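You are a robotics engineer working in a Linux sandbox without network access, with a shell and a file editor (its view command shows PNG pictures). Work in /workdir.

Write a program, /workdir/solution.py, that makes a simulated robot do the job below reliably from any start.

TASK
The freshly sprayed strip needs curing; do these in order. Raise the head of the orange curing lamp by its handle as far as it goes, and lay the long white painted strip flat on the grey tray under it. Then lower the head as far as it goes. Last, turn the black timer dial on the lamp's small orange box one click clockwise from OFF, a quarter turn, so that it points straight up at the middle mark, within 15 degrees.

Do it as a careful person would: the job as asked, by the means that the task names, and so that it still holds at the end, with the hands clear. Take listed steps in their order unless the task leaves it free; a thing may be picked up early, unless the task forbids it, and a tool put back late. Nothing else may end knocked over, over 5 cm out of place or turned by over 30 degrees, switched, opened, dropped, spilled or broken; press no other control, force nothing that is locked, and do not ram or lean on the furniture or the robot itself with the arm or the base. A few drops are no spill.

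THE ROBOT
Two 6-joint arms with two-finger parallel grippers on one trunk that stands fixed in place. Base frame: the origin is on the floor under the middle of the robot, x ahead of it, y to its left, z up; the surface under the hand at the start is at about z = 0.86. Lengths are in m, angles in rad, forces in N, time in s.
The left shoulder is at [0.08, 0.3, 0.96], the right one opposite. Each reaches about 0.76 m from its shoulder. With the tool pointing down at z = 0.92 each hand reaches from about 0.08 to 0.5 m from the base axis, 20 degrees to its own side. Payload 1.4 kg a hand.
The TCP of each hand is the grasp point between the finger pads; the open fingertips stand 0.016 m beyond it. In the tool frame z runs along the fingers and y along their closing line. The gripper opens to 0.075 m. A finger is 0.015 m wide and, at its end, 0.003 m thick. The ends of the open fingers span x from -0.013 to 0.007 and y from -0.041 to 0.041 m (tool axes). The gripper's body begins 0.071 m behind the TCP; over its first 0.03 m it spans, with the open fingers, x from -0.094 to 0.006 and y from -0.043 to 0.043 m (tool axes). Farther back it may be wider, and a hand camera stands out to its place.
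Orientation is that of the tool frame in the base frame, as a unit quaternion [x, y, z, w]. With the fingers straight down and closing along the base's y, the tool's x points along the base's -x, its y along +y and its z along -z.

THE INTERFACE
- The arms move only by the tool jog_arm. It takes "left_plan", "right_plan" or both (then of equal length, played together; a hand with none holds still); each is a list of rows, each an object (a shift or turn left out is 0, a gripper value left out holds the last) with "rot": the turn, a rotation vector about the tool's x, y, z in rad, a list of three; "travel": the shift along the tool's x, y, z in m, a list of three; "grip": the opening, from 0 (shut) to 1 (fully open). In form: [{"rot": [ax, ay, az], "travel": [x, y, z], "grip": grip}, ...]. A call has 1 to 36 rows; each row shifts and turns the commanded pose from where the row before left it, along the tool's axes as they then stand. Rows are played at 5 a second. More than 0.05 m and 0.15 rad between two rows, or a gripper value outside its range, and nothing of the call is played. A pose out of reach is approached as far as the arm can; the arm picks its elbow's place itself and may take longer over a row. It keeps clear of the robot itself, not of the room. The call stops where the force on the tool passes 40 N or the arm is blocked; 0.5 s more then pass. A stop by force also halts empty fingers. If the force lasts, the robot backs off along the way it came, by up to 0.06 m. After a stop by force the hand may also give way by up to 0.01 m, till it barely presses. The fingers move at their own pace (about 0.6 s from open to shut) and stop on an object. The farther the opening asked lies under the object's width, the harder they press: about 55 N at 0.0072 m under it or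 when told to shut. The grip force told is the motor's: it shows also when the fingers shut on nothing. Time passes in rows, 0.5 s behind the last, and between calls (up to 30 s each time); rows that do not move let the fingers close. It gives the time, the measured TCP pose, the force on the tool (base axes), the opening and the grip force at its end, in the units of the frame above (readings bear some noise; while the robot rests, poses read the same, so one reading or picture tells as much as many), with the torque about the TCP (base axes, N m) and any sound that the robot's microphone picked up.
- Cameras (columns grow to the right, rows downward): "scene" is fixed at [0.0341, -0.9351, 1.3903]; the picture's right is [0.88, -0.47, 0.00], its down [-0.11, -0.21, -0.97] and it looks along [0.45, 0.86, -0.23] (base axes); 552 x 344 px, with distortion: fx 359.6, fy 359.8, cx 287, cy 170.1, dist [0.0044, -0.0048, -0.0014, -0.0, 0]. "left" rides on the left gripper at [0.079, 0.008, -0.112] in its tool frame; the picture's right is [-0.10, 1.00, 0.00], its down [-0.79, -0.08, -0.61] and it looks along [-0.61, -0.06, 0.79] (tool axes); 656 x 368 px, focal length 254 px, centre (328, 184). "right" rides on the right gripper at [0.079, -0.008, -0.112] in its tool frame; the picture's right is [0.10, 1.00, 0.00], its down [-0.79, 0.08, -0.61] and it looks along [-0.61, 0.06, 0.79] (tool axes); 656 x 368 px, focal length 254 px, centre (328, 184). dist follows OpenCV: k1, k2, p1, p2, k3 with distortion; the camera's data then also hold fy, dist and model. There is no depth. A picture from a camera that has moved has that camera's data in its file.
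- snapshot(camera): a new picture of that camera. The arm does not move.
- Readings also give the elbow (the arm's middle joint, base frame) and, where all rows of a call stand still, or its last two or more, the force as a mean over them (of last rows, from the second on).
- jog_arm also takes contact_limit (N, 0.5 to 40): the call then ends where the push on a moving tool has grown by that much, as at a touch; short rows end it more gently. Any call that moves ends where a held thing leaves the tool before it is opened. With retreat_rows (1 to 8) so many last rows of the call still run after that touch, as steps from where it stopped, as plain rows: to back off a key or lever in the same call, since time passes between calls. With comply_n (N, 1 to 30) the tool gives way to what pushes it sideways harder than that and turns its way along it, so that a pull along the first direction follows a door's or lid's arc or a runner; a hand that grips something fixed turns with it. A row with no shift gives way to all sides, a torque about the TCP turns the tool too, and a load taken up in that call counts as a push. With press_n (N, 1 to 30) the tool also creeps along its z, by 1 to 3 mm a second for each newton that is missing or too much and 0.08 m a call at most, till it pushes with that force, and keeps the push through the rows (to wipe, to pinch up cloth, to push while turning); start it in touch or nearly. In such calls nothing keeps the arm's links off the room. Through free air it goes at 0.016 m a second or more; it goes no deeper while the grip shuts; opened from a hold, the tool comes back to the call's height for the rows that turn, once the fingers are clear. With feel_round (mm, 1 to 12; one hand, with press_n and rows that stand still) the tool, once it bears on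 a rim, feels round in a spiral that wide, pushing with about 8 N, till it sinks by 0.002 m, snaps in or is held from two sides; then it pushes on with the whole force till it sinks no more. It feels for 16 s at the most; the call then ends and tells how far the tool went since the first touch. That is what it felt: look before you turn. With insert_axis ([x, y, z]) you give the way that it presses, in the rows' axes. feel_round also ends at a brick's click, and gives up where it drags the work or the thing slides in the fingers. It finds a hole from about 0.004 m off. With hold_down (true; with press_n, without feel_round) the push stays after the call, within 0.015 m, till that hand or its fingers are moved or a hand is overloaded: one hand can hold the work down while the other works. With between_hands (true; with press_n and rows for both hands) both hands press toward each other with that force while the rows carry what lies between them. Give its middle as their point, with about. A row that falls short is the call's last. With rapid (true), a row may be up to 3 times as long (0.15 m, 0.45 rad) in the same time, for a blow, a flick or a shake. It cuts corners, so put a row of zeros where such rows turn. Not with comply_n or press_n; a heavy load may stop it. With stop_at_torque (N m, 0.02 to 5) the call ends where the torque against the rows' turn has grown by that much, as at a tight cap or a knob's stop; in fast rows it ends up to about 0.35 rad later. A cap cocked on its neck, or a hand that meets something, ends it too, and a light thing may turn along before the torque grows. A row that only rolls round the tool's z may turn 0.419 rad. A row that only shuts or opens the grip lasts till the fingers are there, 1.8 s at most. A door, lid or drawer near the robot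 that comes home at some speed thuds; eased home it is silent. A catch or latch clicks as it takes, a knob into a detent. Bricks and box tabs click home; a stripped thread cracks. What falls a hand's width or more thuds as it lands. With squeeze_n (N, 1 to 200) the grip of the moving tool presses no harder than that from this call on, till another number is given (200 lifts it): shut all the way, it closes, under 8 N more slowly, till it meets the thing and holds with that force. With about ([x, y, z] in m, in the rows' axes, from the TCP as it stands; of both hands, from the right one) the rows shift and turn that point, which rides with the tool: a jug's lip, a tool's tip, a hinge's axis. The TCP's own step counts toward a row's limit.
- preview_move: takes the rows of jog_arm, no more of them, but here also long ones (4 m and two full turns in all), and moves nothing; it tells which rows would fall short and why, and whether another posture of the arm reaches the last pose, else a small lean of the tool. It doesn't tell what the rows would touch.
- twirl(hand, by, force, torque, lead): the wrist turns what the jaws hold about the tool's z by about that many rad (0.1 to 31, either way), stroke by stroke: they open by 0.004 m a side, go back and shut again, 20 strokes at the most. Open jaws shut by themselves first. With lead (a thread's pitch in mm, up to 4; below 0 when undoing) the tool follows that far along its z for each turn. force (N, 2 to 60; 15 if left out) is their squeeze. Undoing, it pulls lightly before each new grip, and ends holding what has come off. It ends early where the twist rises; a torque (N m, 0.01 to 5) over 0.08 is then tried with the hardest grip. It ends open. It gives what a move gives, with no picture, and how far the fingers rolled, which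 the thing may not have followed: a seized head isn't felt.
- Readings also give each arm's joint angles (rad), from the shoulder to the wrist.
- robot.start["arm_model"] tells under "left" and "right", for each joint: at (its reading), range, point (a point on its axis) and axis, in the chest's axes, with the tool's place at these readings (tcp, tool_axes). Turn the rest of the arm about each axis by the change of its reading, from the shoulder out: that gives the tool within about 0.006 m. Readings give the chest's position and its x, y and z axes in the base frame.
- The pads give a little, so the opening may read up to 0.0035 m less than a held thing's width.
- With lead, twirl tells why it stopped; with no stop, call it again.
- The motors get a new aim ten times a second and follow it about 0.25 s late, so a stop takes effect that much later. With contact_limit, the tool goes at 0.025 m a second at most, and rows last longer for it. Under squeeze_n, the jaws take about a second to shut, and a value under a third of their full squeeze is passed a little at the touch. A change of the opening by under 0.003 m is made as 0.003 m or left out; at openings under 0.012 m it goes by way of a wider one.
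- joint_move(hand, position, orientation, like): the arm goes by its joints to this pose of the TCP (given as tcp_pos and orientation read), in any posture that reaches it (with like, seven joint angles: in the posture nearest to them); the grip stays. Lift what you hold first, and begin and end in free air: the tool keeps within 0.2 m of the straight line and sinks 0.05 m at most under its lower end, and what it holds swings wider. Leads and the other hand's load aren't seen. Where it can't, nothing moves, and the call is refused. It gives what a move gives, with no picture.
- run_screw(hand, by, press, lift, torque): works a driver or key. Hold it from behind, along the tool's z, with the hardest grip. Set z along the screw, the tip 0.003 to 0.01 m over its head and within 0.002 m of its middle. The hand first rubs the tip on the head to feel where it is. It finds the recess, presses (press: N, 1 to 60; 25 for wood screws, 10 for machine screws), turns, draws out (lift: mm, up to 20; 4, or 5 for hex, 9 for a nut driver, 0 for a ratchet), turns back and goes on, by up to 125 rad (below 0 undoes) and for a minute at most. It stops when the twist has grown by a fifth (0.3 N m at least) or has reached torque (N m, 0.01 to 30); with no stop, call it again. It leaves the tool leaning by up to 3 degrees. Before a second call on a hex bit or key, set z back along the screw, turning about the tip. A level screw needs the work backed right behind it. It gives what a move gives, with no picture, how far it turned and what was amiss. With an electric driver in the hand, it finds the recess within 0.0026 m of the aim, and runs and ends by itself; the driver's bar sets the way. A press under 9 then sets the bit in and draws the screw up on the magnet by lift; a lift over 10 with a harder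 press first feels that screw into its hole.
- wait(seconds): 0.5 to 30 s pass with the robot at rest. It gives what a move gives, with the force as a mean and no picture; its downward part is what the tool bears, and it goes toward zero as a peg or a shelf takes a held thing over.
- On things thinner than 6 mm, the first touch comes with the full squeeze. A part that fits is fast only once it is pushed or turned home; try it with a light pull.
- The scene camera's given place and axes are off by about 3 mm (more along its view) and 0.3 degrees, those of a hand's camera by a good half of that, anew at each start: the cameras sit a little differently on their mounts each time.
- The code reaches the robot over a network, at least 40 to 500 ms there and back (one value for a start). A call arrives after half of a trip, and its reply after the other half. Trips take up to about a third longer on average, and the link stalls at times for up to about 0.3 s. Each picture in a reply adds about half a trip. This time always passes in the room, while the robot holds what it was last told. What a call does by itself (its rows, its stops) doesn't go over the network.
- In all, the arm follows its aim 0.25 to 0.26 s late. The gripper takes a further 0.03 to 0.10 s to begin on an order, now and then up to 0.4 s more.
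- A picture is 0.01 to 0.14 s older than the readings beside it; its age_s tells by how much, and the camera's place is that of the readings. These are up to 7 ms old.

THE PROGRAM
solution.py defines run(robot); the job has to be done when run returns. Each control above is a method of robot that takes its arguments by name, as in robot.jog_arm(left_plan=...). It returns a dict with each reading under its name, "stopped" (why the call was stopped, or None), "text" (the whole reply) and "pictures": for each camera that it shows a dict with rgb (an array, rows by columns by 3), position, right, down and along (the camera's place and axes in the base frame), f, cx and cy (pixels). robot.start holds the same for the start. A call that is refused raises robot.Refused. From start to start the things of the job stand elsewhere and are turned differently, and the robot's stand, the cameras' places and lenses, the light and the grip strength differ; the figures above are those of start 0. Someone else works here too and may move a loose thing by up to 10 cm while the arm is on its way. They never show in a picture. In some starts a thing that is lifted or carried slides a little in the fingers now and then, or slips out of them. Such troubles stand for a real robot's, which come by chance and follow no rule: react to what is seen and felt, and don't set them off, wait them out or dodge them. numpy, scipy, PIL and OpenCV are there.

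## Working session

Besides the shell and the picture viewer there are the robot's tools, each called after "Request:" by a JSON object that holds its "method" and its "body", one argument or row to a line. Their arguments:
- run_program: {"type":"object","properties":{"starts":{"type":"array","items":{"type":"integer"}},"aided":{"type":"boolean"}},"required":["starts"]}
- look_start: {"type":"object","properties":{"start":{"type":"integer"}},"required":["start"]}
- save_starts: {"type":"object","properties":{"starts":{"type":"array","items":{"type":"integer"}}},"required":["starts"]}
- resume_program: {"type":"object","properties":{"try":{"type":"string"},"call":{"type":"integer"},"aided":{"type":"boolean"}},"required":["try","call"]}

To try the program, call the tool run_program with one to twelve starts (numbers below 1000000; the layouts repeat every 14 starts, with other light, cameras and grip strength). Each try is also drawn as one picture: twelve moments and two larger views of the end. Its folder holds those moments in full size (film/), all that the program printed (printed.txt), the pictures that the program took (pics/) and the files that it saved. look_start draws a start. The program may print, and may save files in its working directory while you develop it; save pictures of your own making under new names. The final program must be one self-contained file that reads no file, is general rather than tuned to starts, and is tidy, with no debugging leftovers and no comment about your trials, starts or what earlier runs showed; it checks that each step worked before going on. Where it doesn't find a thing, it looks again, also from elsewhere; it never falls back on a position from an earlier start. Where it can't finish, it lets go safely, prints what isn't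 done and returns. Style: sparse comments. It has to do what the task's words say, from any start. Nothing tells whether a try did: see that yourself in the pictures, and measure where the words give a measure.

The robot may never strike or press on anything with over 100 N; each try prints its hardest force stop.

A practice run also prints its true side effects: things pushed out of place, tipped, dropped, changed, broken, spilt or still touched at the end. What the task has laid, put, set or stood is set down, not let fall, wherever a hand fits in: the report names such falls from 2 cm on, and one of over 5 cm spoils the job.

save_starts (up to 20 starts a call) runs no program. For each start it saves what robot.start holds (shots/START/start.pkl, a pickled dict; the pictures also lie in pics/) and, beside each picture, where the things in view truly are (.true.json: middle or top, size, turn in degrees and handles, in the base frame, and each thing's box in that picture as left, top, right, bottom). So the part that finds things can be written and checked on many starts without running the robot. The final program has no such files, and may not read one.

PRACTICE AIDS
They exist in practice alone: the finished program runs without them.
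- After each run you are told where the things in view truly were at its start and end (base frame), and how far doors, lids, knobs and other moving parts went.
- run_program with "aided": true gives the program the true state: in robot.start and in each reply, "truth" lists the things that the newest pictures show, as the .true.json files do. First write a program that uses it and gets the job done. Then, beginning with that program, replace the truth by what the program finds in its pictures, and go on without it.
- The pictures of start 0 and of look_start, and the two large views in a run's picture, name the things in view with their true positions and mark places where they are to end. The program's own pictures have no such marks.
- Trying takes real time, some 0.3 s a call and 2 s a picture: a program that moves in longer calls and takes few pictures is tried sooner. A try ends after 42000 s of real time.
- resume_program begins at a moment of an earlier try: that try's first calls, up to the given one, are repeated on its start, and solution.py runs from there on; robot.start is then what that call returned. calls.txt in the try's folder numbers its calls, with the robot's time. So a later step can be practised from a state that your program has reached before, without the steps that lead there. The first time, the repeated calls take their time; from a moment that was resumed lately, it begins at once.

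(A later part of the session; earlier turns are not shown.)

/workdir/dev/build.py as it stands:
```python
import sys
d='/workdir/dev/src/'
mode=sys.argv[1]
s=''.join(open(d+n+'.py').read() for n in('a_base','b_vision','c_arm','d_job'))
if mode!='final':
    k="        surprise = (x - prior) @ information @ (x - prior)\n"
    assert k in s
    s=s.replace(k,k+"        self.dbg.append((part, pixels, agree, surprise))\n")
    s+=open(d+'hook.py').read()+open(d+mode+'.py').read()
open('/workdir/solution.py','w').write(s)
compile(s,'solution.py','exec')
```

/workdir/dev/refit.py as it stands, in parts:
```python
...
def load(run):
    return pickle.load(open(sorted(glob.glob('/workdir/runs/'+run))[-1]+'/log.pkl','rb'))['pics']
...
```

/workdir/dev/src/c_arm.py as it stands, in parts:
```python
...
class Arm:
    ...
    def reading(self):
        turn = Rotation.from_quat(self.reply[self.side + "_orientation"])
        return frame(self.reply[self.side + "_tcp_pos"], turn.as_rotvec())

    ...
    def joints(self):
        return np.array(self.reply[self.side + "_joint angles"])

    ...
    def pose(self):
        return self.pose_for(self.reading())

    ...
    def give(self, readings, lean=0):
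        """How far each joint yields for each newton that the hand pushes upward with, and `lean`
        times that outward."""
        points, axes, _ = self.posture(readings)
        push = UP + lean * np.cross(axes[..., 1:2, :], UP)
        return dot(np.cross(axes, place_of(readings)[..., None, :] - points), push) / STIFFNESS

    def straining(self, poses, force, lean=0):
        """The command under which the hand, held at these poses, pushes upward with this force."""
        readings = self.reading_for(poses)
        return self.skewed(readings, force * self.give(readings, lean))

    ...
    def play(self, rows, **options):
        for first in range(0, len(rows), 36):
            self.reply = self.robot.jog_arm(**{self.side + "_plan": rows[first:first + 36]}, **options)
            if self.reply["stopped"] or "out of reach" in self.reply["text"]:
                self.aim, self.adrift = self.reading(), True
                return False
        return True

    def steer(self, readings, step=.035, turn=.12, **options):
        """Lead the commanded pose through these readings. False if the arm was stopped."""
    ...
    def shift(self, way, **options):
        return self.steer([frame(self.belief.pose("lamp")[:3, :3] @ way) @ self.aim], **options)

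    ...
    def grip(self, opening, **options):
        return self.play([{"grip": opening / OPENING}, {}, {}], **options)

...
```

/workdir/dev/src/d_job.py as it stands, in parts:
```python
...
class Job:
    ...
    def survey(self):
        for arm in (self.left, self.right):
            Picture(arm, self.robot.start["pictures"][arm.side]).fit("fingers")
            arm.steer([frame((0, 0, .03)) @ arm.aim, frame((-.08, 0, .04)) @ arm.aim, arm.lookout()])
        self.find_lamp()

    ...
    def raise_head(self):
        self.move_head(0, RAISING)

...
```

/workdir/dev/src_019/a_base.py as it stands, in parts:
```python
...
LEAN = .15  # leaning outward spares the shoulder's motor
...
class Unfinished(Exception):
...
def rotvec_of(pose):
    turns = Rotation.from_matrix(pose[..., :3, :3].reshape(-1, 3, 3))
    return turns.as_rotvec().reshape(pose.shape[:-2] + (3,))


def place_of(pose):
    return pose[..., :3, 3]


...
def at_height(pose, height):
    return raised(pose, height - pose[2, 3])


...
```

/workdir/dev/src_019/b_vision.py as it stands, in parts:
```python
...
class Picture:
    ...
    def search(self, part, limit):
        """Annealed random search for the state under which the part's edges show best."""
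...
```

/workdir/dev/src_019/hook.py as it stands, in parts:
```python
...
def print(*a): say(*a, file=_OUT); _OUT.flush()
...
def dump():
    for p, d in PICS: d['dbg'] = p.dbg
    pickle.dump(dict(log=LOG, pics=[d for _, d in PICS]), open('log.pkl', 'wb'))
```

View /workdir/runs/020_start25/film.png

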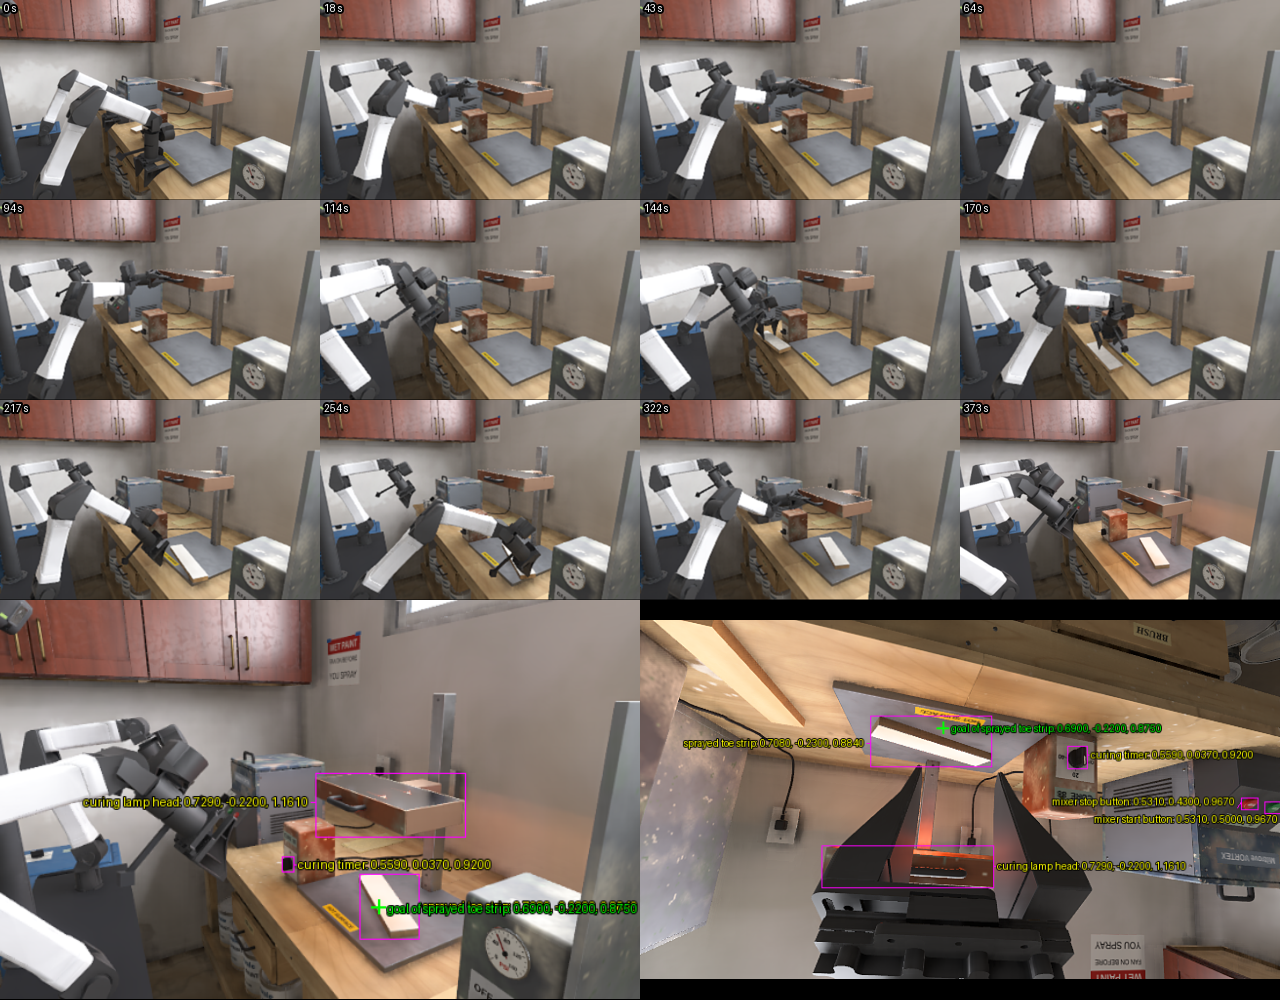

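```bash
cd /workdir/dev; cat > heaves.py <<'E'
import glob,re,sys
for f in sorted(sum((glob.glob(f'/workdir/runs/{r}_start*/dev.txt') for r in sys.argv[1:]),[]),key=lambda f:(int(f.split('/')[3].split('start')[1])%14,f)):
    L=open(f).read().split('\n');out=[];n=0;lamp=None
    for i,l in enumerate(L):
        if ' lamp OK' in l and n==0: lamp=re.findall(r'-?\d+\.\d*',l[l.index('['):])[:2]
        if l.startswith('>> find_strip'): break
        if l.startswith('>> heave'):
            n+=1;l=L[i+1]
            v=[float(x) for x in re.findall(r'-?\d+\.\d*',l[l.index('at'):])]
            m=re.search(r'row (\d+).*: the (\w)',l)
            out.append('%.0f%s'%(v[2],{'f':'F','a':'B'}[m[2]]+m[1] if m else ''))
    print(f.split('/')[3],int(f.split('/')[3].split('start')[1])%14,lamp,' '.join(out))
E
python3 heaves.py 014 016 017 018 019 020; grep -h "stopped" ../runs/020_start16/calls.txt | head -3; head -30 ../runs/020_start16/calls.txt | cut -c1-200
```

```text
014_start0 0 ['643.1', '-221.'] 388 396
020_start14 0 ['644.7', '-218.6'] 395
014_start1 1 ['590.1', '-219.3'] 396
017_start1 1 ['590.3', '-217.8'] 395
018_start1 1 ['590.3', '-218.5'] 396
020_start15 1 ['590.5', '-217.2'] 396
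014_start2 2 ['689.1', '-162.6'] 395F22
017_start2 2 ['689.6', '-164.6'] 395F23 395F12
018_start2 2 ['689.2', '-164.2'] 395F22 395F13
020_start16 2 ['688.', '-164.5'] 340F13 340F12 340B11 342B10 342B10 346B10 351F10 352B10 352B10 354B10 356B10 360B10 361B10 364B10 370F10 373B10 375B10 382B11 386B10 387B10 386F7 390B10 393F10
014_start3 3 ['639.1', '-215.4'] 396
016_start3 3 ['640.1', '-215.2'] 395
014_start4 4 ['642.3', '-220.4'] 344F14 349F14 353F11 361F11 369F11 374F11 387F12 392F11
016_start4 4 ['641.8', '-220.6'] 341F14 345F13 350F12 361F12 367F11 372F11 380F12 385F11 393F11 395F11 396F10
014_start5 5 ['691.4', '-167.6'] 358F16 378F15 386F11 395F10
019_start5 5 ['691.2', '-167.5'] 348F13 394B21 394F10
020_start19 5 ['692.', '-167.9'] 395F22 396F12
014_start6 6 ['641.4', '-169.'] 396F22
017_start6 6 ['640.1', '-167.8'] 396F22 396F13
018_start6 6 ['640.4', '-168.5'] 396F23 396F12
020_start20 6 ['642.1', '-166.'] 393F24 394F11 394F12
014_start7 7 ['692.6', '-167.9'] 394F22
016_start7 7 ['692.', '-168.'] 395F22 395B12
014_start8 8 ['691.1', '-168.7'] 396F21
016_start8 8 ['691.8', '-168.4'] 396F23 396F13
019_start9 9 ['588.4', '-166.4'] 385 396
014_start10 10 ['641.3', '-219.'] 394F22
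019_start10 10 ['642.2', '-219.1'] 394F22 393F13
020_start24 10 ['640.4', '-219.6'] 394F24 395F12
014_start11 11 ['690.2', '-216.9'] 343F15 345F13 348F11 353B11 358B11 363B11 368F10 375F11 379B10 385F11 392F11 398F11
020_start25 11 ['690.4', '-217.7'] 342F13 344F13 350F12 354B11 354B10 358B10 359B10 360B10 360B10 360B10 362B11 368B11 369B10 378B11 383B11 384B10 385B11 397F13 397B11
014_start12 12 ['692.1', '-216.9'] 395F22
016_start12 12 ['690.4', '-217.5'] 396F22 396F12
016_start13 13 ['644.', '-211.3'] 392
1 2.8 s jog_arm
2 5.5 s jog_arm
3 6.5 s jog_arm
4 6.6 s snapshot
5 11.0 s jog_arm
6 13.0 s jog_arm
7 13.1 s snapshot
8 19.3 s jog_arm
9 19.4 s snapshot
10 21.0 s jog_arm
11 22.0 s jog_arm
12 23.4 s jog_arm
13 24.4 s jog_arm
14 26.0 s jog_arm
15 29.1 s jog_arm
16 30.1 s jog_arm
17 33.0 s jog_arm
18 34.0 s jog_arm
19 36.7 s jog_arm
20 37.7 s jog_arm
21 40.3 s jog_arm
22 41.3 s jog_arm
23 43.8 s jog_arm
24 44.7 s jog_arm
25 47.3 s jog_arm
26 48.2 s jog_arm
27 50.8 s jog_arm
28 51.8 s jog_arm
29 54.2 s jog_arm
30 55.2 s jog_arm
```

```bash
cd /workdir/dev; cat src/x2.py src/x3.py src/x5.py; ls ../runs | head -40 | tr '\n' ' '; python3 - <<'E'
import pickle
L=pickle.load(open('/workdir/runs/020_start16/log.pkl','rb'))['log']
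for e in L[9:20]:
    r=e['rep']
    if r['stopped']: print(r['text'][:900]);print()
E
```

```text
def run(robot):
    j=Job(robot);R=j.right;b=j.belief
    try:
        j.survey();j.move_head(0,RAISING);print('UP')
        g=j.handle_grip(.4);g=at_height(g,.395)
        R.move(frame((-.05,0,0))@g);R.settle(frame((-.035,0,0))@g,.003);R.move(g,step=.015);R.settle(g,.003);R.grip(0)
        T=R.reading_for(g);P,A,_=R.posture(T);out=unit((place_of(T)-R.base)*[1,1,0]);print(R.give(T)*1000)
        def st(F,bb): return R.skewed(T,np.cross(A,place_of(T)-P)@(F*(UP+bb*out))/STIFFNESS)
        for F,bb,n in((24,0,8),(28,0,8),(31,0,8),(34,0,8),(37,0,8),(34,-.2,8),(34,.2,8),(37,0,20),(37,-.2,20),(37,.2,20)):
            rows=[]
            aim=R.aim
            for f in np.linspace(0,F,n+1)[1:]:
                p=st(f,bb);c=inv(aim)@p;aim=p;rows.append({"travel":place_of(c).tolist(),"rot":rotvec_of(c).tolist()})
            R.aim=aim;print('TEST',F,bb,n)
            R.play(rows+[{}]*5);print('   mean',R.reply.get('right_mean force'),R.reply['right_joint angles'])
            if not R.reply['stopped'] and abs(R.force()[2])>12: R.steer([T],step=.03)
            R.play([{},{}]);R.regain();R.steer([T])
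    except Unfinished as e: print('UNFINISHED',e)
    finally: dump()
def TR(j,rep,name='sprayed toe strip'):
    t=TRUTH(rep)
    if name in t and 'curing lamp' in t:
        c=t['curing lamp']['centre'];O=np.array([c[0]-.04,c[1]-.056,.86]);return (np.array(t[name]['centre'])-O)*1000,t[name]['yaw']
for nm in('find_strip','take_strip','carry_strip','push_strip','plan_carry','plan_route','see_strip','move_head'):
    def wrap(f,nm=nm):
        def g(self,*a,**k):
            print('>>',nm);r=f(self,*a,**k)
            if nm=='plan_carry': print('   hold',place_of(r[1])*1000,'tilt %.0f'%np.degrees(np.arccos(-r[1][2,2])),'goal',place_of(r[2])*1000,np.degrees(rotvec_of(r[2])))
            return r
        return g
    setattr(Job,nm,wrap(getattr(Job,nm)))
def run(robot):
    j=Job(robot);R=j.right;b=j.belief
    try:
        j.survey();j.move_head(0,RAISING);print('UP');R.park();j.lay_strip();print('LAID')
    except Unfinished as e: print('UNFINISHED',e)
    finally: dump()
def run(robot):
    job = Job(robot); arm = job.right; out = []
    arm.steer([frame((0, 0, .03)) @ arm.aim, frame((-.08, 0, .04)) @ arm.aim, arm.lookout()])
    for pose in (tool((.22, -.5, 1.15), -25, 0), tool((.22, -.52, 1.17), -25, 0, 90), tool((.22, -.52, 1.17), -25, 0, -90), tool((.25, -.6, 1.25), -70, 70, 0)):
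        arm.steer([pose]); arm.play([{}])
        out.append((arm.reading(), robot.snapshot(camera='scene')['pictures']['scene']))
    pickle.dump(out, open('hand.pkl', 'wb'))
002_start0 003_start0 004_start11 004_start2 004_start6 004_start9 005_start9 006_start9 007_start0 007_start1 007_start11 007_start12 007_start2 007_start23 007_start3 007_start37 008_start12 009_start11 009_start2 010_start1 010_start12 011_start2 012_start2 013_start11 013_start9 014_start0 014_start1 014_start10 014_start11 014_start12 014_start2 014_start3 014_start4 014_start5 014_start6 014_start7 014_start8 015_start2 016_start12 016_start13 time_s: 29.1
left_tcp_pos: [0.2911, 0.2504, 1.0781]
left_orientation: [0.0, 0.967, -0.004, 0.256]
left_contact_force: [0.0, -0.5, -0.6]
left_wrist_torque: [0.01, 0.0, 0.01]
left_grip_width: 0.0751
left_gripper_force: 0.0
left_joint angles: [0.253, -0.363, 0.0, 1.758, 1.241, 1.688, 0.223]
left_elbow: [-0.0113, 0.318, 1.207]
right_tcp_pos: [0.5677, -0.1443, 1.1994]
right_orientation: [0.248, -0.619, 0.645, -0.375]
right_contact_force: [1.9, 1.0, -1.4]
right_wrist_torque: [0.12, 0.21, -0.16]
right_grip_width: 0.0139
right_gripper_force: 56.1
right_joint angles: [0.627, 0.642, 0.0, 1.218, -0.674, 2.84, -1.794]
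right_elbow: [0.2039, -0.1959, 1.1722]
right joints allow a turn about the tool's z of: [3.84, -0.175]
chest position: [0.0002, 0.0002, 0.9601]
chest axes: [[1.0, -0.0001, 0.0], [0.0001, 1.0, 0.0], [0.0, 0.0, 1.0]]
stops so far: 1, the hardest at 40 N
stopped in row 13 (right hand): th

time_s: 33.0
left_tcp_pos: [0.2911, 0.2504, 1.0781]
left_orientation: [0.0, 0.967, -0.004, 0.256]
left_contact_force: [0.2, 0.1, -0.1]
left_wrist_torque: [-0.01, 0.02, -0.02]
left_grip_width: 0.0751
left_gripper_force: 0.0
left_joint angles: [0.253, -0.363, 0.0, 1.758, 1.241, 1.688, 0.223]
left_elbow: [-0.0113, 0.318, 1.207]
right_tcp_pos: [0.5681, -0.1448, 1.1992]
right_orientation: [0.248, -0.614, 0.645, -0.382]
right_contact_force: [-3.1, -2.0, -3.0]
right_wrist_torque: [0.01, 0.18, 0.35]
right_grip_width: 0.014
right_gripper_force: 55.8
right_joint angles: [0.625, 0.637, 0.0, 1.237, -0.712, 2.824, -1.81]
right_elbow: [0.2039, -0.1959, 1.1722]
right joints allow a turn about the tool's z of: [3.84, -0.175]
chest position: [0.0001, 0.0001, 0.9601]
chest axes: [[1.0, -0.0001, 0.0], [0.0001, 1.0, 0.0], [0.0, 0.0, 1.0]]
stops so far: 2, the hardest at 40 N
stopped in row 12 (right hand): 

time_s: 36.7
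left_tcp_pos: [0.2911, 0.2504, 1.0781]
left_orientation: [0.0, 0.967, -0.004, 0.256]
left_contact_force: [-0.4, -0.1, 0.3]
left_wrist_torque: [-0.02, -0.03, 0.0]
left_grip_width: 0.0751
left_gripper_force: 0.1
left_joint angles: [0.253, -0.363, 0.0, 1.758, 1.241, 1.688, 0.223]
left_elbow: [-0.0113, 0.318, 1.207]
right_tcp_pos: [0.5677, -0.1448, 1.1995]
right_orientation: [0.248, -0.615, 0.644, -0.381]
right_contact_force: [-4.1, -3.1, -5.3]
right_wrist_torque: [0.03, 0.07, -0.06]
right_grip_width: 0.014
right_gripper_force: 56.7
right_joint angles: [0.627, 0.635, 0.0, 1.236, -0.702, 2.826, -1.803]
right_elbow: [0.2031, -0.1969, 1.1731]
right joints allow a turn about the tool's z of: [3.84, -0.175]
chest position: [0.0002, 0.0001, 0.9601]
chest axes: [[1.0, -0.0002, -0.0001], [0.0002, 1.0, 0.0], [0.0001, 0.0, 1.0]]
stops so far: 3, the hardest at 40 N
stopped in row 11 (righ

time_s: 40.3
left_tcp_pos: [0.2911, 0.2504, 1.0781]
left_orientation: [0.0, 0.967, -0.004, 0.256]
left_contact_force: [-0.2, 0.5, -0.4]
left_wrist_torque: [0.0, -0.04, -0.02]
left_grip_width: 0.0751
left_gripper_force: 0.0
left_joint angles: [0.253, -0.363, 0.0, 1.758, 1.241, 1.688, 0.223]
left_elbow: [-0.0113, 0.318, 1.207]
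right_tcp_pos: [0.5675, -0.144, 1.2008]
right_orientation: [0.248, -0.614, 0.644, -0.382]
right_contact_force: [-0.9, -2.9, -2.2]
right_wrist_torque: [0.1, 0.06, 0.31]
right_grip_width: 0.014
right_gripper_force: 55.7
right_joint angles: [0.627, 0.635, 0.0, 1.232, -0.703, 2.826, -1.806]
right_elbow: [0.2029, -0.1959, 1.172]
right joints allow a turn about the tool's z of: [3.84, -0.175]
chest position: [0.0002, 0.0001, 0.9601]
chest axes: [[1.0, -0.0001, -0.0001], [0.0001, 1.0, 0.0001], [0.0001, -0.0001, 1.0]]
stops so far: 4, the hardest at 40 N
stopped in row 10 (r

time_s: 43.8
left_tcp_pos: [0.291, 0.2503, 1.0781]
left_orientation: [0.0, 0.967, -0.004, 0.256]
left_contact_force: [-0.2, 0.0, 0.8]
left_wrist_torque: [0.0, -0.02, 0.0]
left_grip_width: 0.0751
left_gripper_force: 0.1
left_joint angles: [0.253, -0.363, 0.0, 1.758, 1.241, 1.688, 0.223]
left_elbow: [-0.0113, 0.318, 1.207]
right_tcp_pos: [0.5672, -0.1446, 1.2012]
right_orientation: [0.247, -0.615, 0.644, -0.382]
right_contact_force: [-4.1, -5.3, -5.6]
right_wrist_torque: [0.17, 0.12, -0.15]
right_grip_width: 0.014
right_gripper_force: 55.8
right_joint angles: [0.627, 0.635, 0.0, 1.232, -0.703, 2.827, -1.806]
right_elbow: [0.2031, -0.1972, 1.1728]
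right joints allow a turn about the tool's z of: [3.84, -0.175]
chest position: [0.0002, 0.0001, 0.9601]
chest axes: [[1.0, -0.0002, -0.0002], [0.0002, 1.0, 0.0], [0.0002, 0.0, 1.0]]
stops so far: 5, the hardest at 40 N
stopped in row 10 (right ha
```

```bash
cd /workdir/dev; python3 - <<'E'
import pickle
L=pickle.load(open('/workdir/runs/020_start16/log.pkl','rb'))['log']
n=0
for e in L[9:20]:
    r=e['rep']
    if r['stopped'] and n<3: print(r['text'][r['text'].index('stops so far'):]);print();n+=1
E
for s in 1 12; do echo == $s; awk '/^UP/{p=1} p' ../runs/010_start$s/dev.txt | grep -A2 TEST | grep -v '^--' | cut -c1-170; done
```

```text
stops so far: 1, the hardest at 40 N
stopped in row 13 (right hand): the force on the tool passed its limit at 40 N (the readings are from after the stop); the commanded pose is now the measured one

stops so far: 2, the hardest at 40 N
stopped in row 12 (right hand): the force on the tool passed its limit at 40 N (the readings are from after the stop); the commanded pose is now the measured one

stops so far: 3, the hardest at 40 N
stopped in row 11 (right hand): the arm was blocked; the commanded pose is now the measured one

== 1
TEST 24 0 8
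  r t50.5 n13 at [-116.3  -10.9  399.9] lag [ 27.3  16.3 -91.2] [-2.7 14.9 -6.4] F [  3.8   2.9 -17.3] w13.8  
   mean [3.3, 2.21, -17.76] [0.586, 0.161, 0.0, 1.653, -0.661, 2.889, -1.834]
TEST 28 0 8
  r t59.2 n13 at [-116.7  -11.8  400.9] lag [  34.6   19.5 -106.1] [-2.9 17.5 -6.9] F [  4.9   1.5 -22.7] w13.8  
   mean [5.23, 2.46, -22.36] [0.586, 0.155, 0.0, 1.656, -0.663, 2.882, -1.831]
TEST 31 0 8
  r t68.1 n13 at [-116.4  -11.9  401.6] lag [  41.3   22.7 -117.4] [-2.9 19.4 -7.5] F [  0.1   0.7 -29. ] w13.8  
   mean [0.2, 0.39, -29.56] [0.585, 0.155, 0.0, 1.656, -0.665, 2.882, -1.833]
TEST 34 0 8
  r t77.0 n13 at [-116.6  -12.4  402.3] lag [  48.    25.8 -128.6] [-2.9 21.4 -8.1] F [ -3.2  -1.4 -33.8] w13.8  
   mean [-3.94, -1.28, -34.96] [0.585, 0.157, 0.0, 1.656, -0.674, 2.88, -1.838]
TEST 37 0 8
  r t85.3 n13 at [-115.   -10.1  395.9] lag [  57.    32.  -146.6] [-3.2 24.7 -8.4] F [ 1.4 -1.  -2.9] w13.8 stopped in row 11 (right hand): the force on the tool passed 
   mean [-1.22, -2.88, -37.5] [0.588, 0.161, 0.0, 1.656, -0.628, 2.887, -1.803]
TEST 34 -0.2 8
  r t92.1 n13 at [-118.1  -12.9  402. ] lag [  63.9   40.3 -124.5] [-7.1 21.7 -3.8] F [  8.5   0.4 -29.6] w13.8  
   mean [9.12, 0.57, -29.86] [0.586, 0.154, 0.0, 1.656, -0.665, 2.889, -1.831]
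TEST 34 0.2 8
  r t101.1 n13 at [-115.7  -10.4  402.1] lag [  31.9   11.  -131.3] [  1.   21.  -12.1] F [ -6.3  -2.5 -31.5] w13.8  
   mean [-6.97, -2.12, -32.71] [0.588, 0.157, 0.0, 1.66, -0.681, 2.873, -1.841]
TEST 37 0 20
  r t112.3 n25 at [-116.9  -12.8  402.7] lag [  55.1   29.2 -139.8] [-2.9 23.6 -8.2] F [  1.7   0.8 -31.9] w13.8  
   mean [1.51, 0.79, -31.84] [0.585, 0.152, 0.0, 1.655, -0.66, 2.88, -1.827]
TEST 37 -0.2 20
  r t123.2 n25 at [-115.1  -11.1  396. ] lag [  75.3   47.5 -140.9] [-7.9 24.8 -3.2] F [ 0.  -0.4 -4.3] w13.8 stopped in row 23 (right hand): the arm was blocked; the com
   mean [6.46, 0.24, -37.86] [0.586, 0.154, 0.0, 1.66, -0.611, 2.88, -1.789]
TEST 37 0.2 20
  r t132.5 n25 at [-115.5  -11.2  402.6] lag [  38.3   12.2 -143.4] [  1.2  23.3 -12.8] F [ -6.1  -1.1 -34.7] w13.8  
   mean [-6.32, -1.06, -35.14] [0.586, 0.152, 0.0, 1.66, -0.67, 2.868, -1.833]
== 12
TEST 24 0 8
  r t44.2 n13 at [-116.6  -16.6  392.2] lag [  45.8   21.6 -124.9] [-1.5 19.7 -7.1] F [-3.8 -2.6 -1.9] w13.8 stopped in row 13 (right hand): the arm was blocked; the comm
   mean [5.12, 3.85, -16.73] [0.476, 0.562, 0.0, 1.129, -0.517, 2.869, -1.836]
TEST 28 0 8
  r t50.6 n13 at [-116.8  -16.6  392.8] lag [  57.5   26.3 -144.1] [-1.1 22.9 -7.7] F [-6.  -4.4 -5.2] w13.5 stopped in row 13 (right hand): the arm was blocked; the comm
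   mean [5.14, 3.91, -21.32] [0.476, 0.56, 0.0, 1.124, -0.504, 2.869, -1.826]
TEST 31 0 8
  r t57.0 n13 at [-117.   -16.8  396.4] lag [  67.    30.  -155.1] [-1.1 24.7 -7.9] F [-7.4 -4.9 -7. ] w13.5 stopped in row 13 (right hand): the arm was blocked; the comm
   mean [2.29, 1.96, -27.02] [0.476, 0.557, 0.0, 1.121, -0.51, 2.861, -1.827]
TEST 34 0 8
  r t62.3 n13 at [-117.2  -17.   396.6] lag [  77.2   33.9 -169.2] [-0.9 27.4 -8. ] F [-8.5 -5.4 -9.3] w13.8 stopped in row 10 (right hand): the arm was blocked; the comm
   mean [12.82, 8.04, -24.51] [0.475, 0.552, 0.0, 1.121, -0.489, 2.859, -1.815]
TEST 37 0 8
  r t67.6 n13 at [-117.   -16.8  396.8] lag [  88.4   38.4 -183. ] [-1.  30.  -8.4] F [-4.4 -5.4 -5.6] w13.8 stopped in row 10 (right hand): the arm was blocked; the comm
   mean [-0.76, 0.19, -35.33] [0.476, 0.55, 0.0, 1.122, -0.483, 2.857, -1.812]
TEST 34 -0.2 8
  r t72.8 n13 at [-117.4  -16.8  396.7] lag [  97.    48.6 -166.6] [-5.8 28.6 -3.3] F [-7.9 -4.6 -8.9] w13.8 stopped in row 10 (right hand): the arm was blocked; the comm
   mean [8.93, 2.81, -31.57] [0.476, 0.546, 0.0, 1.126, -0.475, 2.854, -1.805]
TEST 34 0.2 8
  r t79.2 n13 at [-116.8  -17.   396.6] lag [  57.7   17.6 -169.5] [  3.4  26.2 -12.6] F [-4.1 -3.5 -5.4] w13.8 stopped in row 13 (right hand): the arm was blocked; the c
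   mean [-4.97, -0.38, -30.79] [0.475, 0.552, 0.0, 1.124, -0.496, 2.857, -1.817]
TEST 37 0 20
  r t86.7 n25 at [-116.9  -16.8  396.6] lag [  88.5   38.4 -183.2] [-0.8 29.9 -8.2] F [-5.4 -6.1 -7.3] w13.8 stopped in row 21 (right hand): the arm was blocked; the comm
   mean None [0.476, 0.548, 0.0, 1.124, -0.485, 2.855, -1.81]
TEST 37 -0.2 20
  r t93.8 n25 at [-117.   -17.   396.5] lag [ 109.7   54.1 -179.8] [-6.  30.7 -3.5] F [-6.4 -5.7 -6.7] w13.8 stopped in row 19 (right hand): the arm was blocked; the comm
   mean None [0.475, 0.548, 0.0, 1.127, -0.49, 2.855, -1.813]
TEST 37 0.2 20
  r t101.5 n25 at [-116.9  -16.3  396.3] lag [  67.2   20.8 -184.6] [  4.1  28.6 -13.3] F [-1.3 -3.  -2.4] w13.8 stopped in row 22 (right hand): the force on the tool pas
   mean [-15.58, -6.98, -38.19] [0.476, 0.553, 0.0, 1.124, -0.503, 2.857, -1.82]
```

```bash
cd /workdir/dev; cat > src/x8.py <<'E'
def trial(job, grip, F, lean, ramp, hold=5, rise=0.):
    arm=job.right
    def relax(f):
        for _ in range(2): arm.steer([arm.straining(at_height(grip, arm.pose()[2,3]), f, LEAN)], step=.045)
    z0=arm.pose()[2,3]; here=at_height(grip,z0)
    poses=arm.straining(np.array([here]*ramp), np.linspace(4,F,ramp+1)[1:,None], lean)
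    rows=[];aim=arm.aim
    for p in poses:
        c=inv(aim)@p;aim=p;rows.append({"travel":place_of(c).tolist(),"rot":rotvec_of(c).tolist()})
    arm.aim=aim
    arm.play(rows+[{}]*hold);r=arm.reply
    m=r.get('right_mean force');st=r['stopped']
    z1=arm.pose()[2,3]
    relax(4)
    print('T F%d lean%.2f ramp%d z0 %.1f dz %.1f (loaded %.1f)'%(F,lean,ramp,z0*1000,(arm.pose()[2,3]-z0)*1000,(z1-z0)*1000),m and np.array(m),(st or '')[:60])
    if arm.pose()[2,3]>.36:
        arm.steer([arm.straining(at_height(grip,.33),-8,LEAN)],step=.01);arm.steer([arm.straining(at_height(grip,arm.pose()[2,3]),0,LEAN)]);relax(4)
def heave(job, grip, end, a, b):
    global VERB
    VERB=0;arm=job.right
    print('give',arm.give(arm.reading())*1000,arm.joints())
    arm.steer([arm.straining(grip,4,LEAN)])
    for lean in (.15,0,.3,-.15):
        for F in (26,29,32,35,38):
            trial(job,grip,F,lean,8)
    raise Unfinished('done')
Job.heave=heave
def run(robot):
    job=Job(robot)
    try: job.survey();job.raise_head()
    except Unfinished as e: job.right.grip(.045);job.right.shift((-.06,0,0))
    finally: dump()
E
python3 build.py x8
```

```text
(no output)
```

Request:
{"method": "run_program", "body": {
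  "starts": [16,25],
  "aided": true
}}

```text
start 16: the program ran to its end; ended at 124 s after 77 calls; force stops 0; side effects: none; picture: runs/021_start16/film.png
truly, at the start (base frame, m): curing lamp head middle [0.729, -0.17, 1.206], slid to 0.055 (shut 0.0, open 0.1); sprayed toe strip middle [0.6, 0.257, 0.869], turned -10.0 degrees; curing timer middle [0.559, 0.087, 0.92], turned to -0.0 degrees (shut 0.0, open 180.0); mixer stop button middle [0.531, 0.48, 0.967], slid to -0.0 (shut 0.0, open 0.004); mixer start button middle [0.531, 0.55, 0.967], slid to -0.0 (shut 0.0, open 0.004); bare filler strip middle [0.61, -0.51, 0.869], turned -180.0 degrees; brush drawer middle [0.623, 0.15, 0.674], slid to 0.0 (shut 0.0, open 0.32); standoff drawer middle [0.623, -0.45, 0.674], slid to 0.0 (shut 0.0, open 0.32); spray button middle [0.485, -0.663, 0.93], slid to -0.0 (shut 0.0, open 0.004); booth fan switch middle [0.479, -0.663, 1.025], turned to 0.0 degrees (shut 0.0, open 90.0); curing lamp middle [0.73, -0.114, 1.127], turned -90.0 degrees; paint mixer middle [0.69, 0.57, 0.995], turned -90.0 degrees; mix time dial middle [0.542, 0.67, 0.988], turned to 60.0 degrees (shut 0.0, open 120.0)
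truly, at the end (base frame, m): curing lamp head middle [0.729, -0.17, 1.223], slid to 0.0383 (shut 0.0, open 0.1); sprayed toe strip middle [0.6, 0.257, 0.869], turned -10.0 degrees; curing tray top [0.69, -0.17, 0.875], turned -90.0 degrees; curing timer middle [0.559, 0.087, 0.92], turned to 0.0 degrees (shut 0.0, open 180.0); mixer stop button middle [0.531, 0.48, 0.967], slid to -0.0 (shut 0.0, open 0.004); curing lamp middle [0.73, -0.114, 1.127], turned -90.0 degrees; mixer start button middle [0.531, 0.55, 0.967], slid to -0.0 (shut 0.0, open 0.004)
truly, parts that move: curing lamp head slides from 0 (shut) to 100 (open) mm: 55 at the start, 38.3 to 55 on the way, 38.3 at the end; curing timer turns from 0 (shut) to 180 (open) degrees: -0 at the start, -0 to -0 on the way, 0 at the end; mixer stop button slides from 0 (shut) to 4 (open) mm: -0 at the start, -0 to -0 on the way, -0 at the end; mixer start button slides from 0 (shut) to 4 (open) mm: -0 at the start, -0 to -0 on the way, -0 at the end; brush drawer slides from 0 (shut) to 320 (open) mm: 0 at the start, 0 to 0 on the way, 0 at the end; standoff drawer slides from 0 (shut) to 320 (open) mm: 0 at the start, 0 to 0 on the way, 0 at the end; spray button slides from 0 (shut) to 4 (open) mm: -0 at the start, -0 to -0 on the way, -0 at the end; booth fan switch turns from 0 (shut) to 90 (open) degrees: 0 at the start, 0 to 0 on the way, 0 at the end

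start 25: the program ran to its end; ended at 127 s after 78 calls; force stops 0; side effects: none; picture: runs/021_start25/film.png
truly, at the start (base frame, m): curing lamp head middle [0.729, -0.22, 1.206], slid to 0.055 (shut 0.0, open 0.1); sprayed toe strip middle [0.687, 0.215, 0.869], turned -167.0 degrees; curing tray top [0.69, -0.22, 0.875], turned -90.0 degrees; curing timer middle [0.559, 0.037, 0.92], turned to -0.0 degrees (shut 0.0, open 180.0); bare filler strip middle [0.61, -0.56, 0.869], turned -180.0 degrees; brush drawer middle [0.623, 0.1, 0.674], slid to 0.0 (shut 0.0, open 0.32); standoff drawer middle [0.623, -0.5, 0.674], slid to 0.0 (shut 0.0, open 0.32); curing lamp middle [0.73, -0.164, 1.127], turned -90.0 degrees; paint mixer middle [0.69, 0.52, 0.995], turned -90.0 degrees
truly, at the end (base frame, m): curing lamp head middle [0.729, -0.22, 1.218], slid to 0.0436 (shut 0.0, open 0.1); sprayed toe strip middle [0.687, 0.215, 0.869], turned -167.0 degrees; curing tray top [0.69, -0.22, 0.875], turned -90.0 degrees; curing timer middle [0.559, 0.037, 0.92], turned to 0.0 degrees (shut 0.0, open 180.0); mixer stop button middle [0.531, 0.43, 0.967], slid to -0.0 (shut 0.0, open 0.004); curing lamp middle [0.73, -0.164, 1.127], turned -90.0 degrees
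truly, parts that move: curing lamp head slides from 0 (shut) to 100 (open) mm: 55 at the start, 43.5 to 55.1 on the way, 43.6 at the end; curing timer turns from 0 (shut) to 180 (open) degrees: -0 at the start, -0 to -0 on the way, 0 at the end; brush drawer slides from 0 (shut) to 320 (open) mm: 0 at the start, 0 to 0 on the way, 0 at the end; standoff drawer slides from 0 (shut) to 320 (open) mm: 0 at the start, 0 to 0 on the way, 0 at the end; mixer stop button slides from 0 (shut) to 4 (open) mm: -0 at the start, -0 to -0 on the way, -0 at the end
```

```bash
cd /workdir/runs; for s in 16 25; do grep -E '^(T|give)' 021_start$s/dev.txt | sed 's/stopped in //; s/(right hand): the//'; done
```

```text
give [ 0.  -6.  -4.  -7.2  7.3 -4.3] [ 0.6  0.6  0.   1.2 -0.7  2.8 -1.8]
T F26 lean0.15 ramp8 z0 341.4 dz -0.3 (loaded 6.4) [ -4.4  -2.4 -23.1] 
T F29 lean0.15 ramp8 z0 341.2 dz 0.6 (loaded -0.2) [  6.1   4.7 -19.9] row 13  arm was blocked; the com
T F32 lean0.15 ramp8 z0 341.7 dz 0.2 (loaded -0.5) [  4.    4.8 -26.8] row 11  arm was blocked; the com
T F35 lean0.15 ramp8 z0 341.9 dz 0.2 (loaded -0.7) [ -6.9  -4.3 -34.3] row 10  arm was blocked; the com
T F38 lean0.15 ramp8 z0 342.1 dz 2.0 (loaded 1.4) None row 9  arm was blocked; the comm
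T F26 lean0.00 ramp8 z0 344.1 dz 0.5 (loaded 6.3) [ -7.8  -6.1 -29.3] 
T F29 lean0.00 ramp8 z0 344.6 dz -0.0 (loaded -0.9) [  3.8   2.6 -26.4] row 12  arm was blocked; the com
T F32 lean0.00 ramp8 z0 344.6 dz 0.2 (loaded -0.5) [  2.7   1.1 -30.9] row 10  arm was blocked; the com
T F35 lean0.00 ramp8 z0 344.8 dz 0.7 (loaded 0.1) [  0.5   0.4 -34.6] row 10  arm was blocked; the com
T F38 lean0.00 ramp8 z0 345.5 dz 4.4 (loaded 3.6) None row 9  arm was blocked; the comm
T F26 lean0.30 ramp8 z0 349.9 dz 0.4 (loaded 6.3) [ -9.9  -5.3 -27.3] 
T F29 lean0.30 ramp8 z0 350.2 dz 0.2 (loaded -0.9) [ -6.   -4.9 -27.6] row 13  arm was blocked; the com
T F32 lean0.30 ramp8 z0 350.4 dz -0.0 (loaded -0.9) [ -4.2  -1.5 -29.4] row 13  arm was blocked; the com
T F35 lean0.30 ramp8 z0 350.4 dz 0.1 (loaded -0.7) [ -2.    1.7 -31.9] row 11  arm was blocked; the com
T F38 lean0.30 ramp8 z0 350.5 dz 0.6 (loaded 0.1) [ -2.4  -0.1 -34.6] row 10  arm was blocked; the com
T F26 lean-0.15 ramp8 z0 351.1 dz 0.1 (loaded -0.9) [  7.    8.1 -23.7] row 12  arm was blocked; the com
T F29 lean-0.15 ramp8 z0 351.2 dz -0.1 (loaded -0.8) [  9.2   6.7 -27.4] row 11  arm was blocked; the com
T F32 lean-0.15 ramp8 z0 351.0 dz 0.7 (loaded -0.2) [  0.6  -0.6 -34.7] row 10  arm was blocked; the com
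T F35 lean-0.15 ramp8 z0 351.7 dz 4.0 (loaded 3.2) None row 9  arm was blocked; the comm
T F38 lean-0.15 ramp8 z0 355.7 dz 2.1 (loaded 1.7) None row 8  arm was blocked; the comm
give [ 0.  -5.8 -4.  -7.3  7.4 -4.4] [ 0.5  0.6  0.   1.4 -0.8  2.8 -1.9]
T F26 lean0.15 ramp8 z0 342.3 dz 0.3 (loaded -0.6) [  1.3   3.2 -22.2] row 13  arm was blocked; the com
T F29 lean0.15 ramp8 z0 342.7 dz 0.3 (loaded -0.5) [ -1.3   1.3 -25.5] row 13  arm was blocked; the com
T F32 lean0.15 ramp8 z0 343.0 dz -0.1 (loaded -0.6) [  4.5   4.7 -27.2] row 13  arm was blocked; the com
T F35 lean0.15 ramp8 z0 342.9 dz 0.1 (loaded -0.7) [  1.9   2.2 -33.9] row 10  arm was blocked; the com
T F38 lean0.15 ramp8 z0 343.1 dz 1.4 (loaded 0.6) None row 9  arm was blocked; the comm
T F26 lean0.00 ramp8 z0 344.4 dz -0.1 (loaded -0.9) [  8.4   6.3 -21.6] row 13  arm was blocked; the com
T F29 lean0.00 ramp8 z0 344.3 dz 0.1 (loaded -0.7) [  7.1   4.6 -24.6] row 13  arm was blocked; the com
T F32 lean0.00 ramp8 z0 344.5 dz 0.1 (loaded -0.5) [ -1.4  -0.3 -32.1] row 11  arm was blocked; the com
T F35 lean0.00 ramp8 z0 344.6 dz 0.7 (loaded -0.4) None row 9  arm was blocked; the comm
T F38 lean0.00 ramp8 z0 345.3 dz 0.6 (loaded 0.1) None row 9  arm was blocked; the comm
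T F26 lean0.30 ramp8 z0 345.8 dz 0.2 (loaded -1.2) [  1.3   2.2 -21.4] row 13  arm was blocked; the com
T F29 lean0.30 ramp8 z0 346.0 dz -0.1 (loaded -1.0) [ -3.1  -0.8 -26.3] row 13  arm was blocked; the com
T F32 lean0.30 ramp8 z0 345.9 dz -0.1 (loaded -0.6) [ -4.5  -0.8 -29.1] row 13  arm was blocked; the com
T F35 lean0.30 ramp8 z0 345.8 dz 0.2 (loaded -0.4) [ -2.6   0.9 -30.9] row 12  arm was blocked; the com
T F38 lean0.30 ramp8 z0 346.0 dz 5.2 (loaded 4.4) [  0.7   1.6 -32.3] row 10  arm was blocked; the com
T F26 lean-0.15 ramp8 z0 351.2 dz 0.1 (loaded -0.8) [  4.2   3.9 -24.6] row 13  arm was blocked; the com
T F29 lean-0.15 ramp8 z0 351.3 dz 0.0 (loaded -0.7) [  5.1   5.4 -29.8] row 10  arm was blocked; the com
T F32 lean-0.15 ramp8 z0 351.4 dz 0.2 (loaded -0.6) [ 16.9  11.3 -26. ] row 10  arm was blocked; the com
T F35 lean-0.15 ramp8 z0 351.5 dz 0.9 (loaded 0.4) None row 9  arm was blocked; the comm
T F38 lean-0.15 ramp8 z0 352.4 dz 1.5 (loaded 0.9) None row 8  arm was blocked; the comm
```

```bash
cd /workdir/dev; python3 - <<'E'
s=open('src/x8.py').read()
s=s.replace("""    for lean in (.15,0,.3,-.15):
        for F in (26,29,32,35,38):
            trial(job,grip,F,lean,8)
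""","""    for ramp in (8,3):
      for lean in (.3,.5,.7):
        for F in (34,37,40,43):
            trial(job,grip,F,lean,ramp)
""").replace("(st or '')[:60]","(st or '')[:90]").replace(">.36:",">.365:")
open('src/x8.py','w').write(s)
E
python3 build.py x8
```

```text
(no output)
```

Request:
{"method": "run_program", "body": {
  "starts": [16,25],
  "aided": true
}}

```text
start 16: the program crashed; ended at 87 s after 52 calls; force stops 6, the hardest at 40 N; side effects: ir lamp was pushed out of place; ir lamp head is still touched; picture: runs/022_start16/film.png
truly, at the start (base frame, m): curing lamp head middle [0.729, -0.17, 1.206], slid to 0.055 (shut 0.0, open 0.1); sprayed toe strip middle [0.6, 0.257, 0.869], turned -10.0 degrees; curing timer middle [0.559, 0.087, 0.92], turned to -0.0 degrees (shut 0.0, open 180.0); mixer stop button middle [0.531, 0.48, 0.967], slid to -0.0 (shut 0.0, open 0.004); mixer start button middle [0.531, 0.55, 0.967], slid to -0.0 (shut 0.0, open 0.004); bare filler strip middle [0.61, -0.51, 0.869], turned -180.0 degrees; brush drawer middle [0.623, 0.15, 0.674], slid to 0.0 (shut 0.0, open 0.32); standoff drawer middle [0.623, -0.45, 0.674], slid to 0.0 (shut 0.0, open 0.32); spray button middle [0.485, -0.663, 0.93], slid to -0.0 (shut 0.0, open 0.004); booth fan switch middle [0.479, -0.663, 1.025], turned to 0.0 degrees (shut 0.0, open 90.0); curing lamp middle [0.73, -0.114, 1.127], turned -90.0 degrees; paint mixer middle [0.69, 0.57, 0.995], turned -90.0 degrees; mix time dial middle [0.542, 0.67, 0.988], turned to 60.0 degrees (shut 0.0, open 120.0)
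truly, at the end (base frame, m): curing lamp head middle [0.743, -0.114, 1.207], slid to 0.0537 (shut 0.0, open 0.1); sprayed toe strip middle [0.6, 0.259, 0.869], turned -9.0 degrees; curing tray top [0.704, -0.108, 0.875], turned -98.0 degrees; curing timer middle [0.611, 0.165, 0.92], turned to 0.0 degrees (shut 0.0, open 180.0); curing lamp middle [0.752, -0.059, 1.127], turned -98.0 degrees; mixer stop button middle [0.531, 0.48, 0.967], slid to -0.0 (shut 0.0, open 0.004); mixer start button middle [0.531, 0.55, 0.967], slid to -0.0 (shut 0.0, open 0.004)
truly, parts that move: curing lamp head slides from 0 (shut) to 100 (open) mm: 55 at the start, 35 to 55.6 on the way, 53.7 at the end; curing timer turns from 0 (shut) to 180 (open) degrees: -0 at the start, -0 to -0 on the way, 0 at the end; mixer stop button slides from 0 (shut) to 4 (open) mm: -0 at the start, -0 to -0 on the way, -0 at the end; mixer start button slides from 0 (shut) to 4 (open) mm: -0 at the start, -0 to -0 on the way, -0 at the end; brush drawer slides from 0 (shut) to 320 (open) mm: 0 at the start, 0 to 0 on the way, 0 at the end; standoff drawer slides from 0 (shut) to 320 (open) mm: 0 at the start, 0 to 0 on the way, 0 at the end; spray button slides from 0 (shut) to 4 (open) mm: -0 at the start, -0 to -0 on the way, -0 at the end; booth fan switch turns from 0 (shut) to 90 (open) degrees: 0 at the start, 0 to 0 on the way, 0 at the end
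Traceback (most recent call last):
  File "solution.py", line 1334, in run
    try: job.survey();job.raise_head()
                      ~~~~~~~~~~~~~~^^
  File "solution.py", line 932, in raise_head
    self.move_head(0, RAISING)
    ~~~~~~~~~~~~~~^^^^^^^^^^^^
  File "solution.py", line 920, in move_head
    any(self.heave(grip, end, *pair) for pair in forces)
    ~~~^^^^^^^^^^^^^^^^^^^^^^^^^^^^^^^^^^^^^^^^^^^^^^^^^
  File "solution.py", line 920, in <genexpr>
    any(self.heave(grip, end, *pair) for pair in forces)
        ~~~~~~~~~~^^^^^^^^^^^^^^^^^^
  File "solution.py", line 1329, in heave
    trial(job,grip,F,lean,ramp)
    ~~~~~^^^^^^^^^^^^^^^^^^^^^^
  File "solution.py", line 1314, in trial
    arm.play(rows+[{}]*hold);r=arm.reply
    ~~~~~~~~^^^^^^^^^^^^^^^^
  File "solution.py", line 1280, in play
    r = _play(self, rows, **o)
  File "solution.py", line 657, in play
    self.reply = self.robot.jog_arm(**{self.side + "_plan": rows[first:first + 36]}, **options)
                 ~~~~~~~~~~~~~~~~~~^^^^^^^^^^^^^^^^^^^^^^^^^^^^^^^^^^^^^^^^^^^^^^^^^^^^^^^^^^^^
Refused: row 1 steps farther than a row can; nothing moved

start 25: the program crashed; ended at 90 s after 51 calls; force stops 3, the hardest at 40 N; side effects: ir lamp was pushed out of place; ir lamp head is still touched; picture: runs/022_start25/film.png
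truly, at the start (base frame, m): curing lamp head middle [0.729, -0.22, 1.206], slid to 0.055 (shut 0.0, open 0.1); sprayed toe strip middle [0.687, 0.215, 0.869], turned -167.0 degrees; curing tray top [0.69, -0.22, 0.875], turned -90.0 degrees; curing timer middle [0.559, 0.037, 0.92], turned to -0.0 degrees (shut 0.0, open 180.0); bare filler strip middle [0.61, -0.56, 0.869], turned -180.0 degrees; brush drawer middle [0.623, 0.1, 0.674], slid to 0.0 (shut 0.0, open 0.32); standoff drawer middle [0.623, -0.5, 0.674], slid to 0.0 (shut 0.0, open 0.32); curing lamp middle [0.73, -0.164, 1.127], turned -90.0 degrees; paint mixer middle [0.69, 0.52, 0.995], turned -90.0 degrees
truly, at the end (base frame, m): curing lamp head middle [0.754, -0.168, 1.225], slid to 0.0357 (shut 0.0, open 0.1); sprayed toe strip middle [0.687, 0.215, 0.869], turned -167.0 degrees; curing tray top [0.715, -0.163, 0.875], turned -97.0 degrees; curing timer middle [0.617, 0.108, 0.92], turned to 0.0 degrees (shut 0.0, open 180.0); curing lamp middle [0.762, -0.112, 1.127], turned -97.0 degrees; mixer stop button middle [0.531, 0.43, 0.967], slid to -0.0 (shut 0.0, open 0.004)
truly, parts that move: curing lamp head slides from 0 (shut) to 100 (open) mm: 55 at the start, 34.7 to 55.2 on the way, 35.7 at the end; curing timer turns from 0 (shut) to 180 (open) degrees: -0 at the start, -0 to -0 on the way, 0 at the end; brush drawer slides from 0 (shut) to 320 (open) mm: 0 at the start, 0 to 0 on the way, 0 at the end; standoff drawer slides from 0 (shut) to 320 (open) mm: 0 at the start, 0 to 0 on the way, 0 at the end; mixer stop button slides from 0 (shut) to 4 (open) mm: -0 at the start, -0 to -0 on the way, -0 at the end
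Traceback (most recent call last):
  File "solution.py", line 1334, in run
    try: job.survey();job.raise_head()
                      ~~~~~~~~~~~~~~^^
  File "solution.py", line 932, in raise_head
    self.move_head(0, RAISING)
    ~~~~~~~~~~~~~~^^^^^^^^^^^^
  File "solution.py", line 920, in move_head
    any(self.heave(grip, end, *pair) for pair in forces)
    ~~~^^^^^^^^^^^^^^^^^^^^^^^^^^^^^^^^^^^^^^^^^^^^^^^^^
  File "solution.py", line 920, in <genexpr>
    any(self.heave(grip, end, *pair) for pair in forces)
        ~~~~~~~~~~^^^^^^^^^^^^^^^^^^
  File "solution.py", line 1329, in heave
    trial(job,grip,F,lean,ramp)
    ~~~~~^^^^^^^^^^^^^^^^^^^^^^
  File "solution.py", line 1314, in trial
    arm.play(rows+[{}]*hold);r=arm.reply
    ~~~~~~~~^^^^^^^^^^^^^^^^
  File "solution.py", line 1280, in play
    r = _play(self, rows, **o)
  File "solution.py", line 657, in play
    self.reply = self.robot.jog_arm(**{self.side + "_plan": rows[first:first + 36]}, **options)
                 ~~~~~~~~~~~~~~~~~~^^^^^^^^^^^^^^^^^^^^^^^^^^^^^^^^^^^^^^^^^^^^^^^^^^^^^^^^^^^^
Refused: row 1 steps farther than a row can; nothing moved
```

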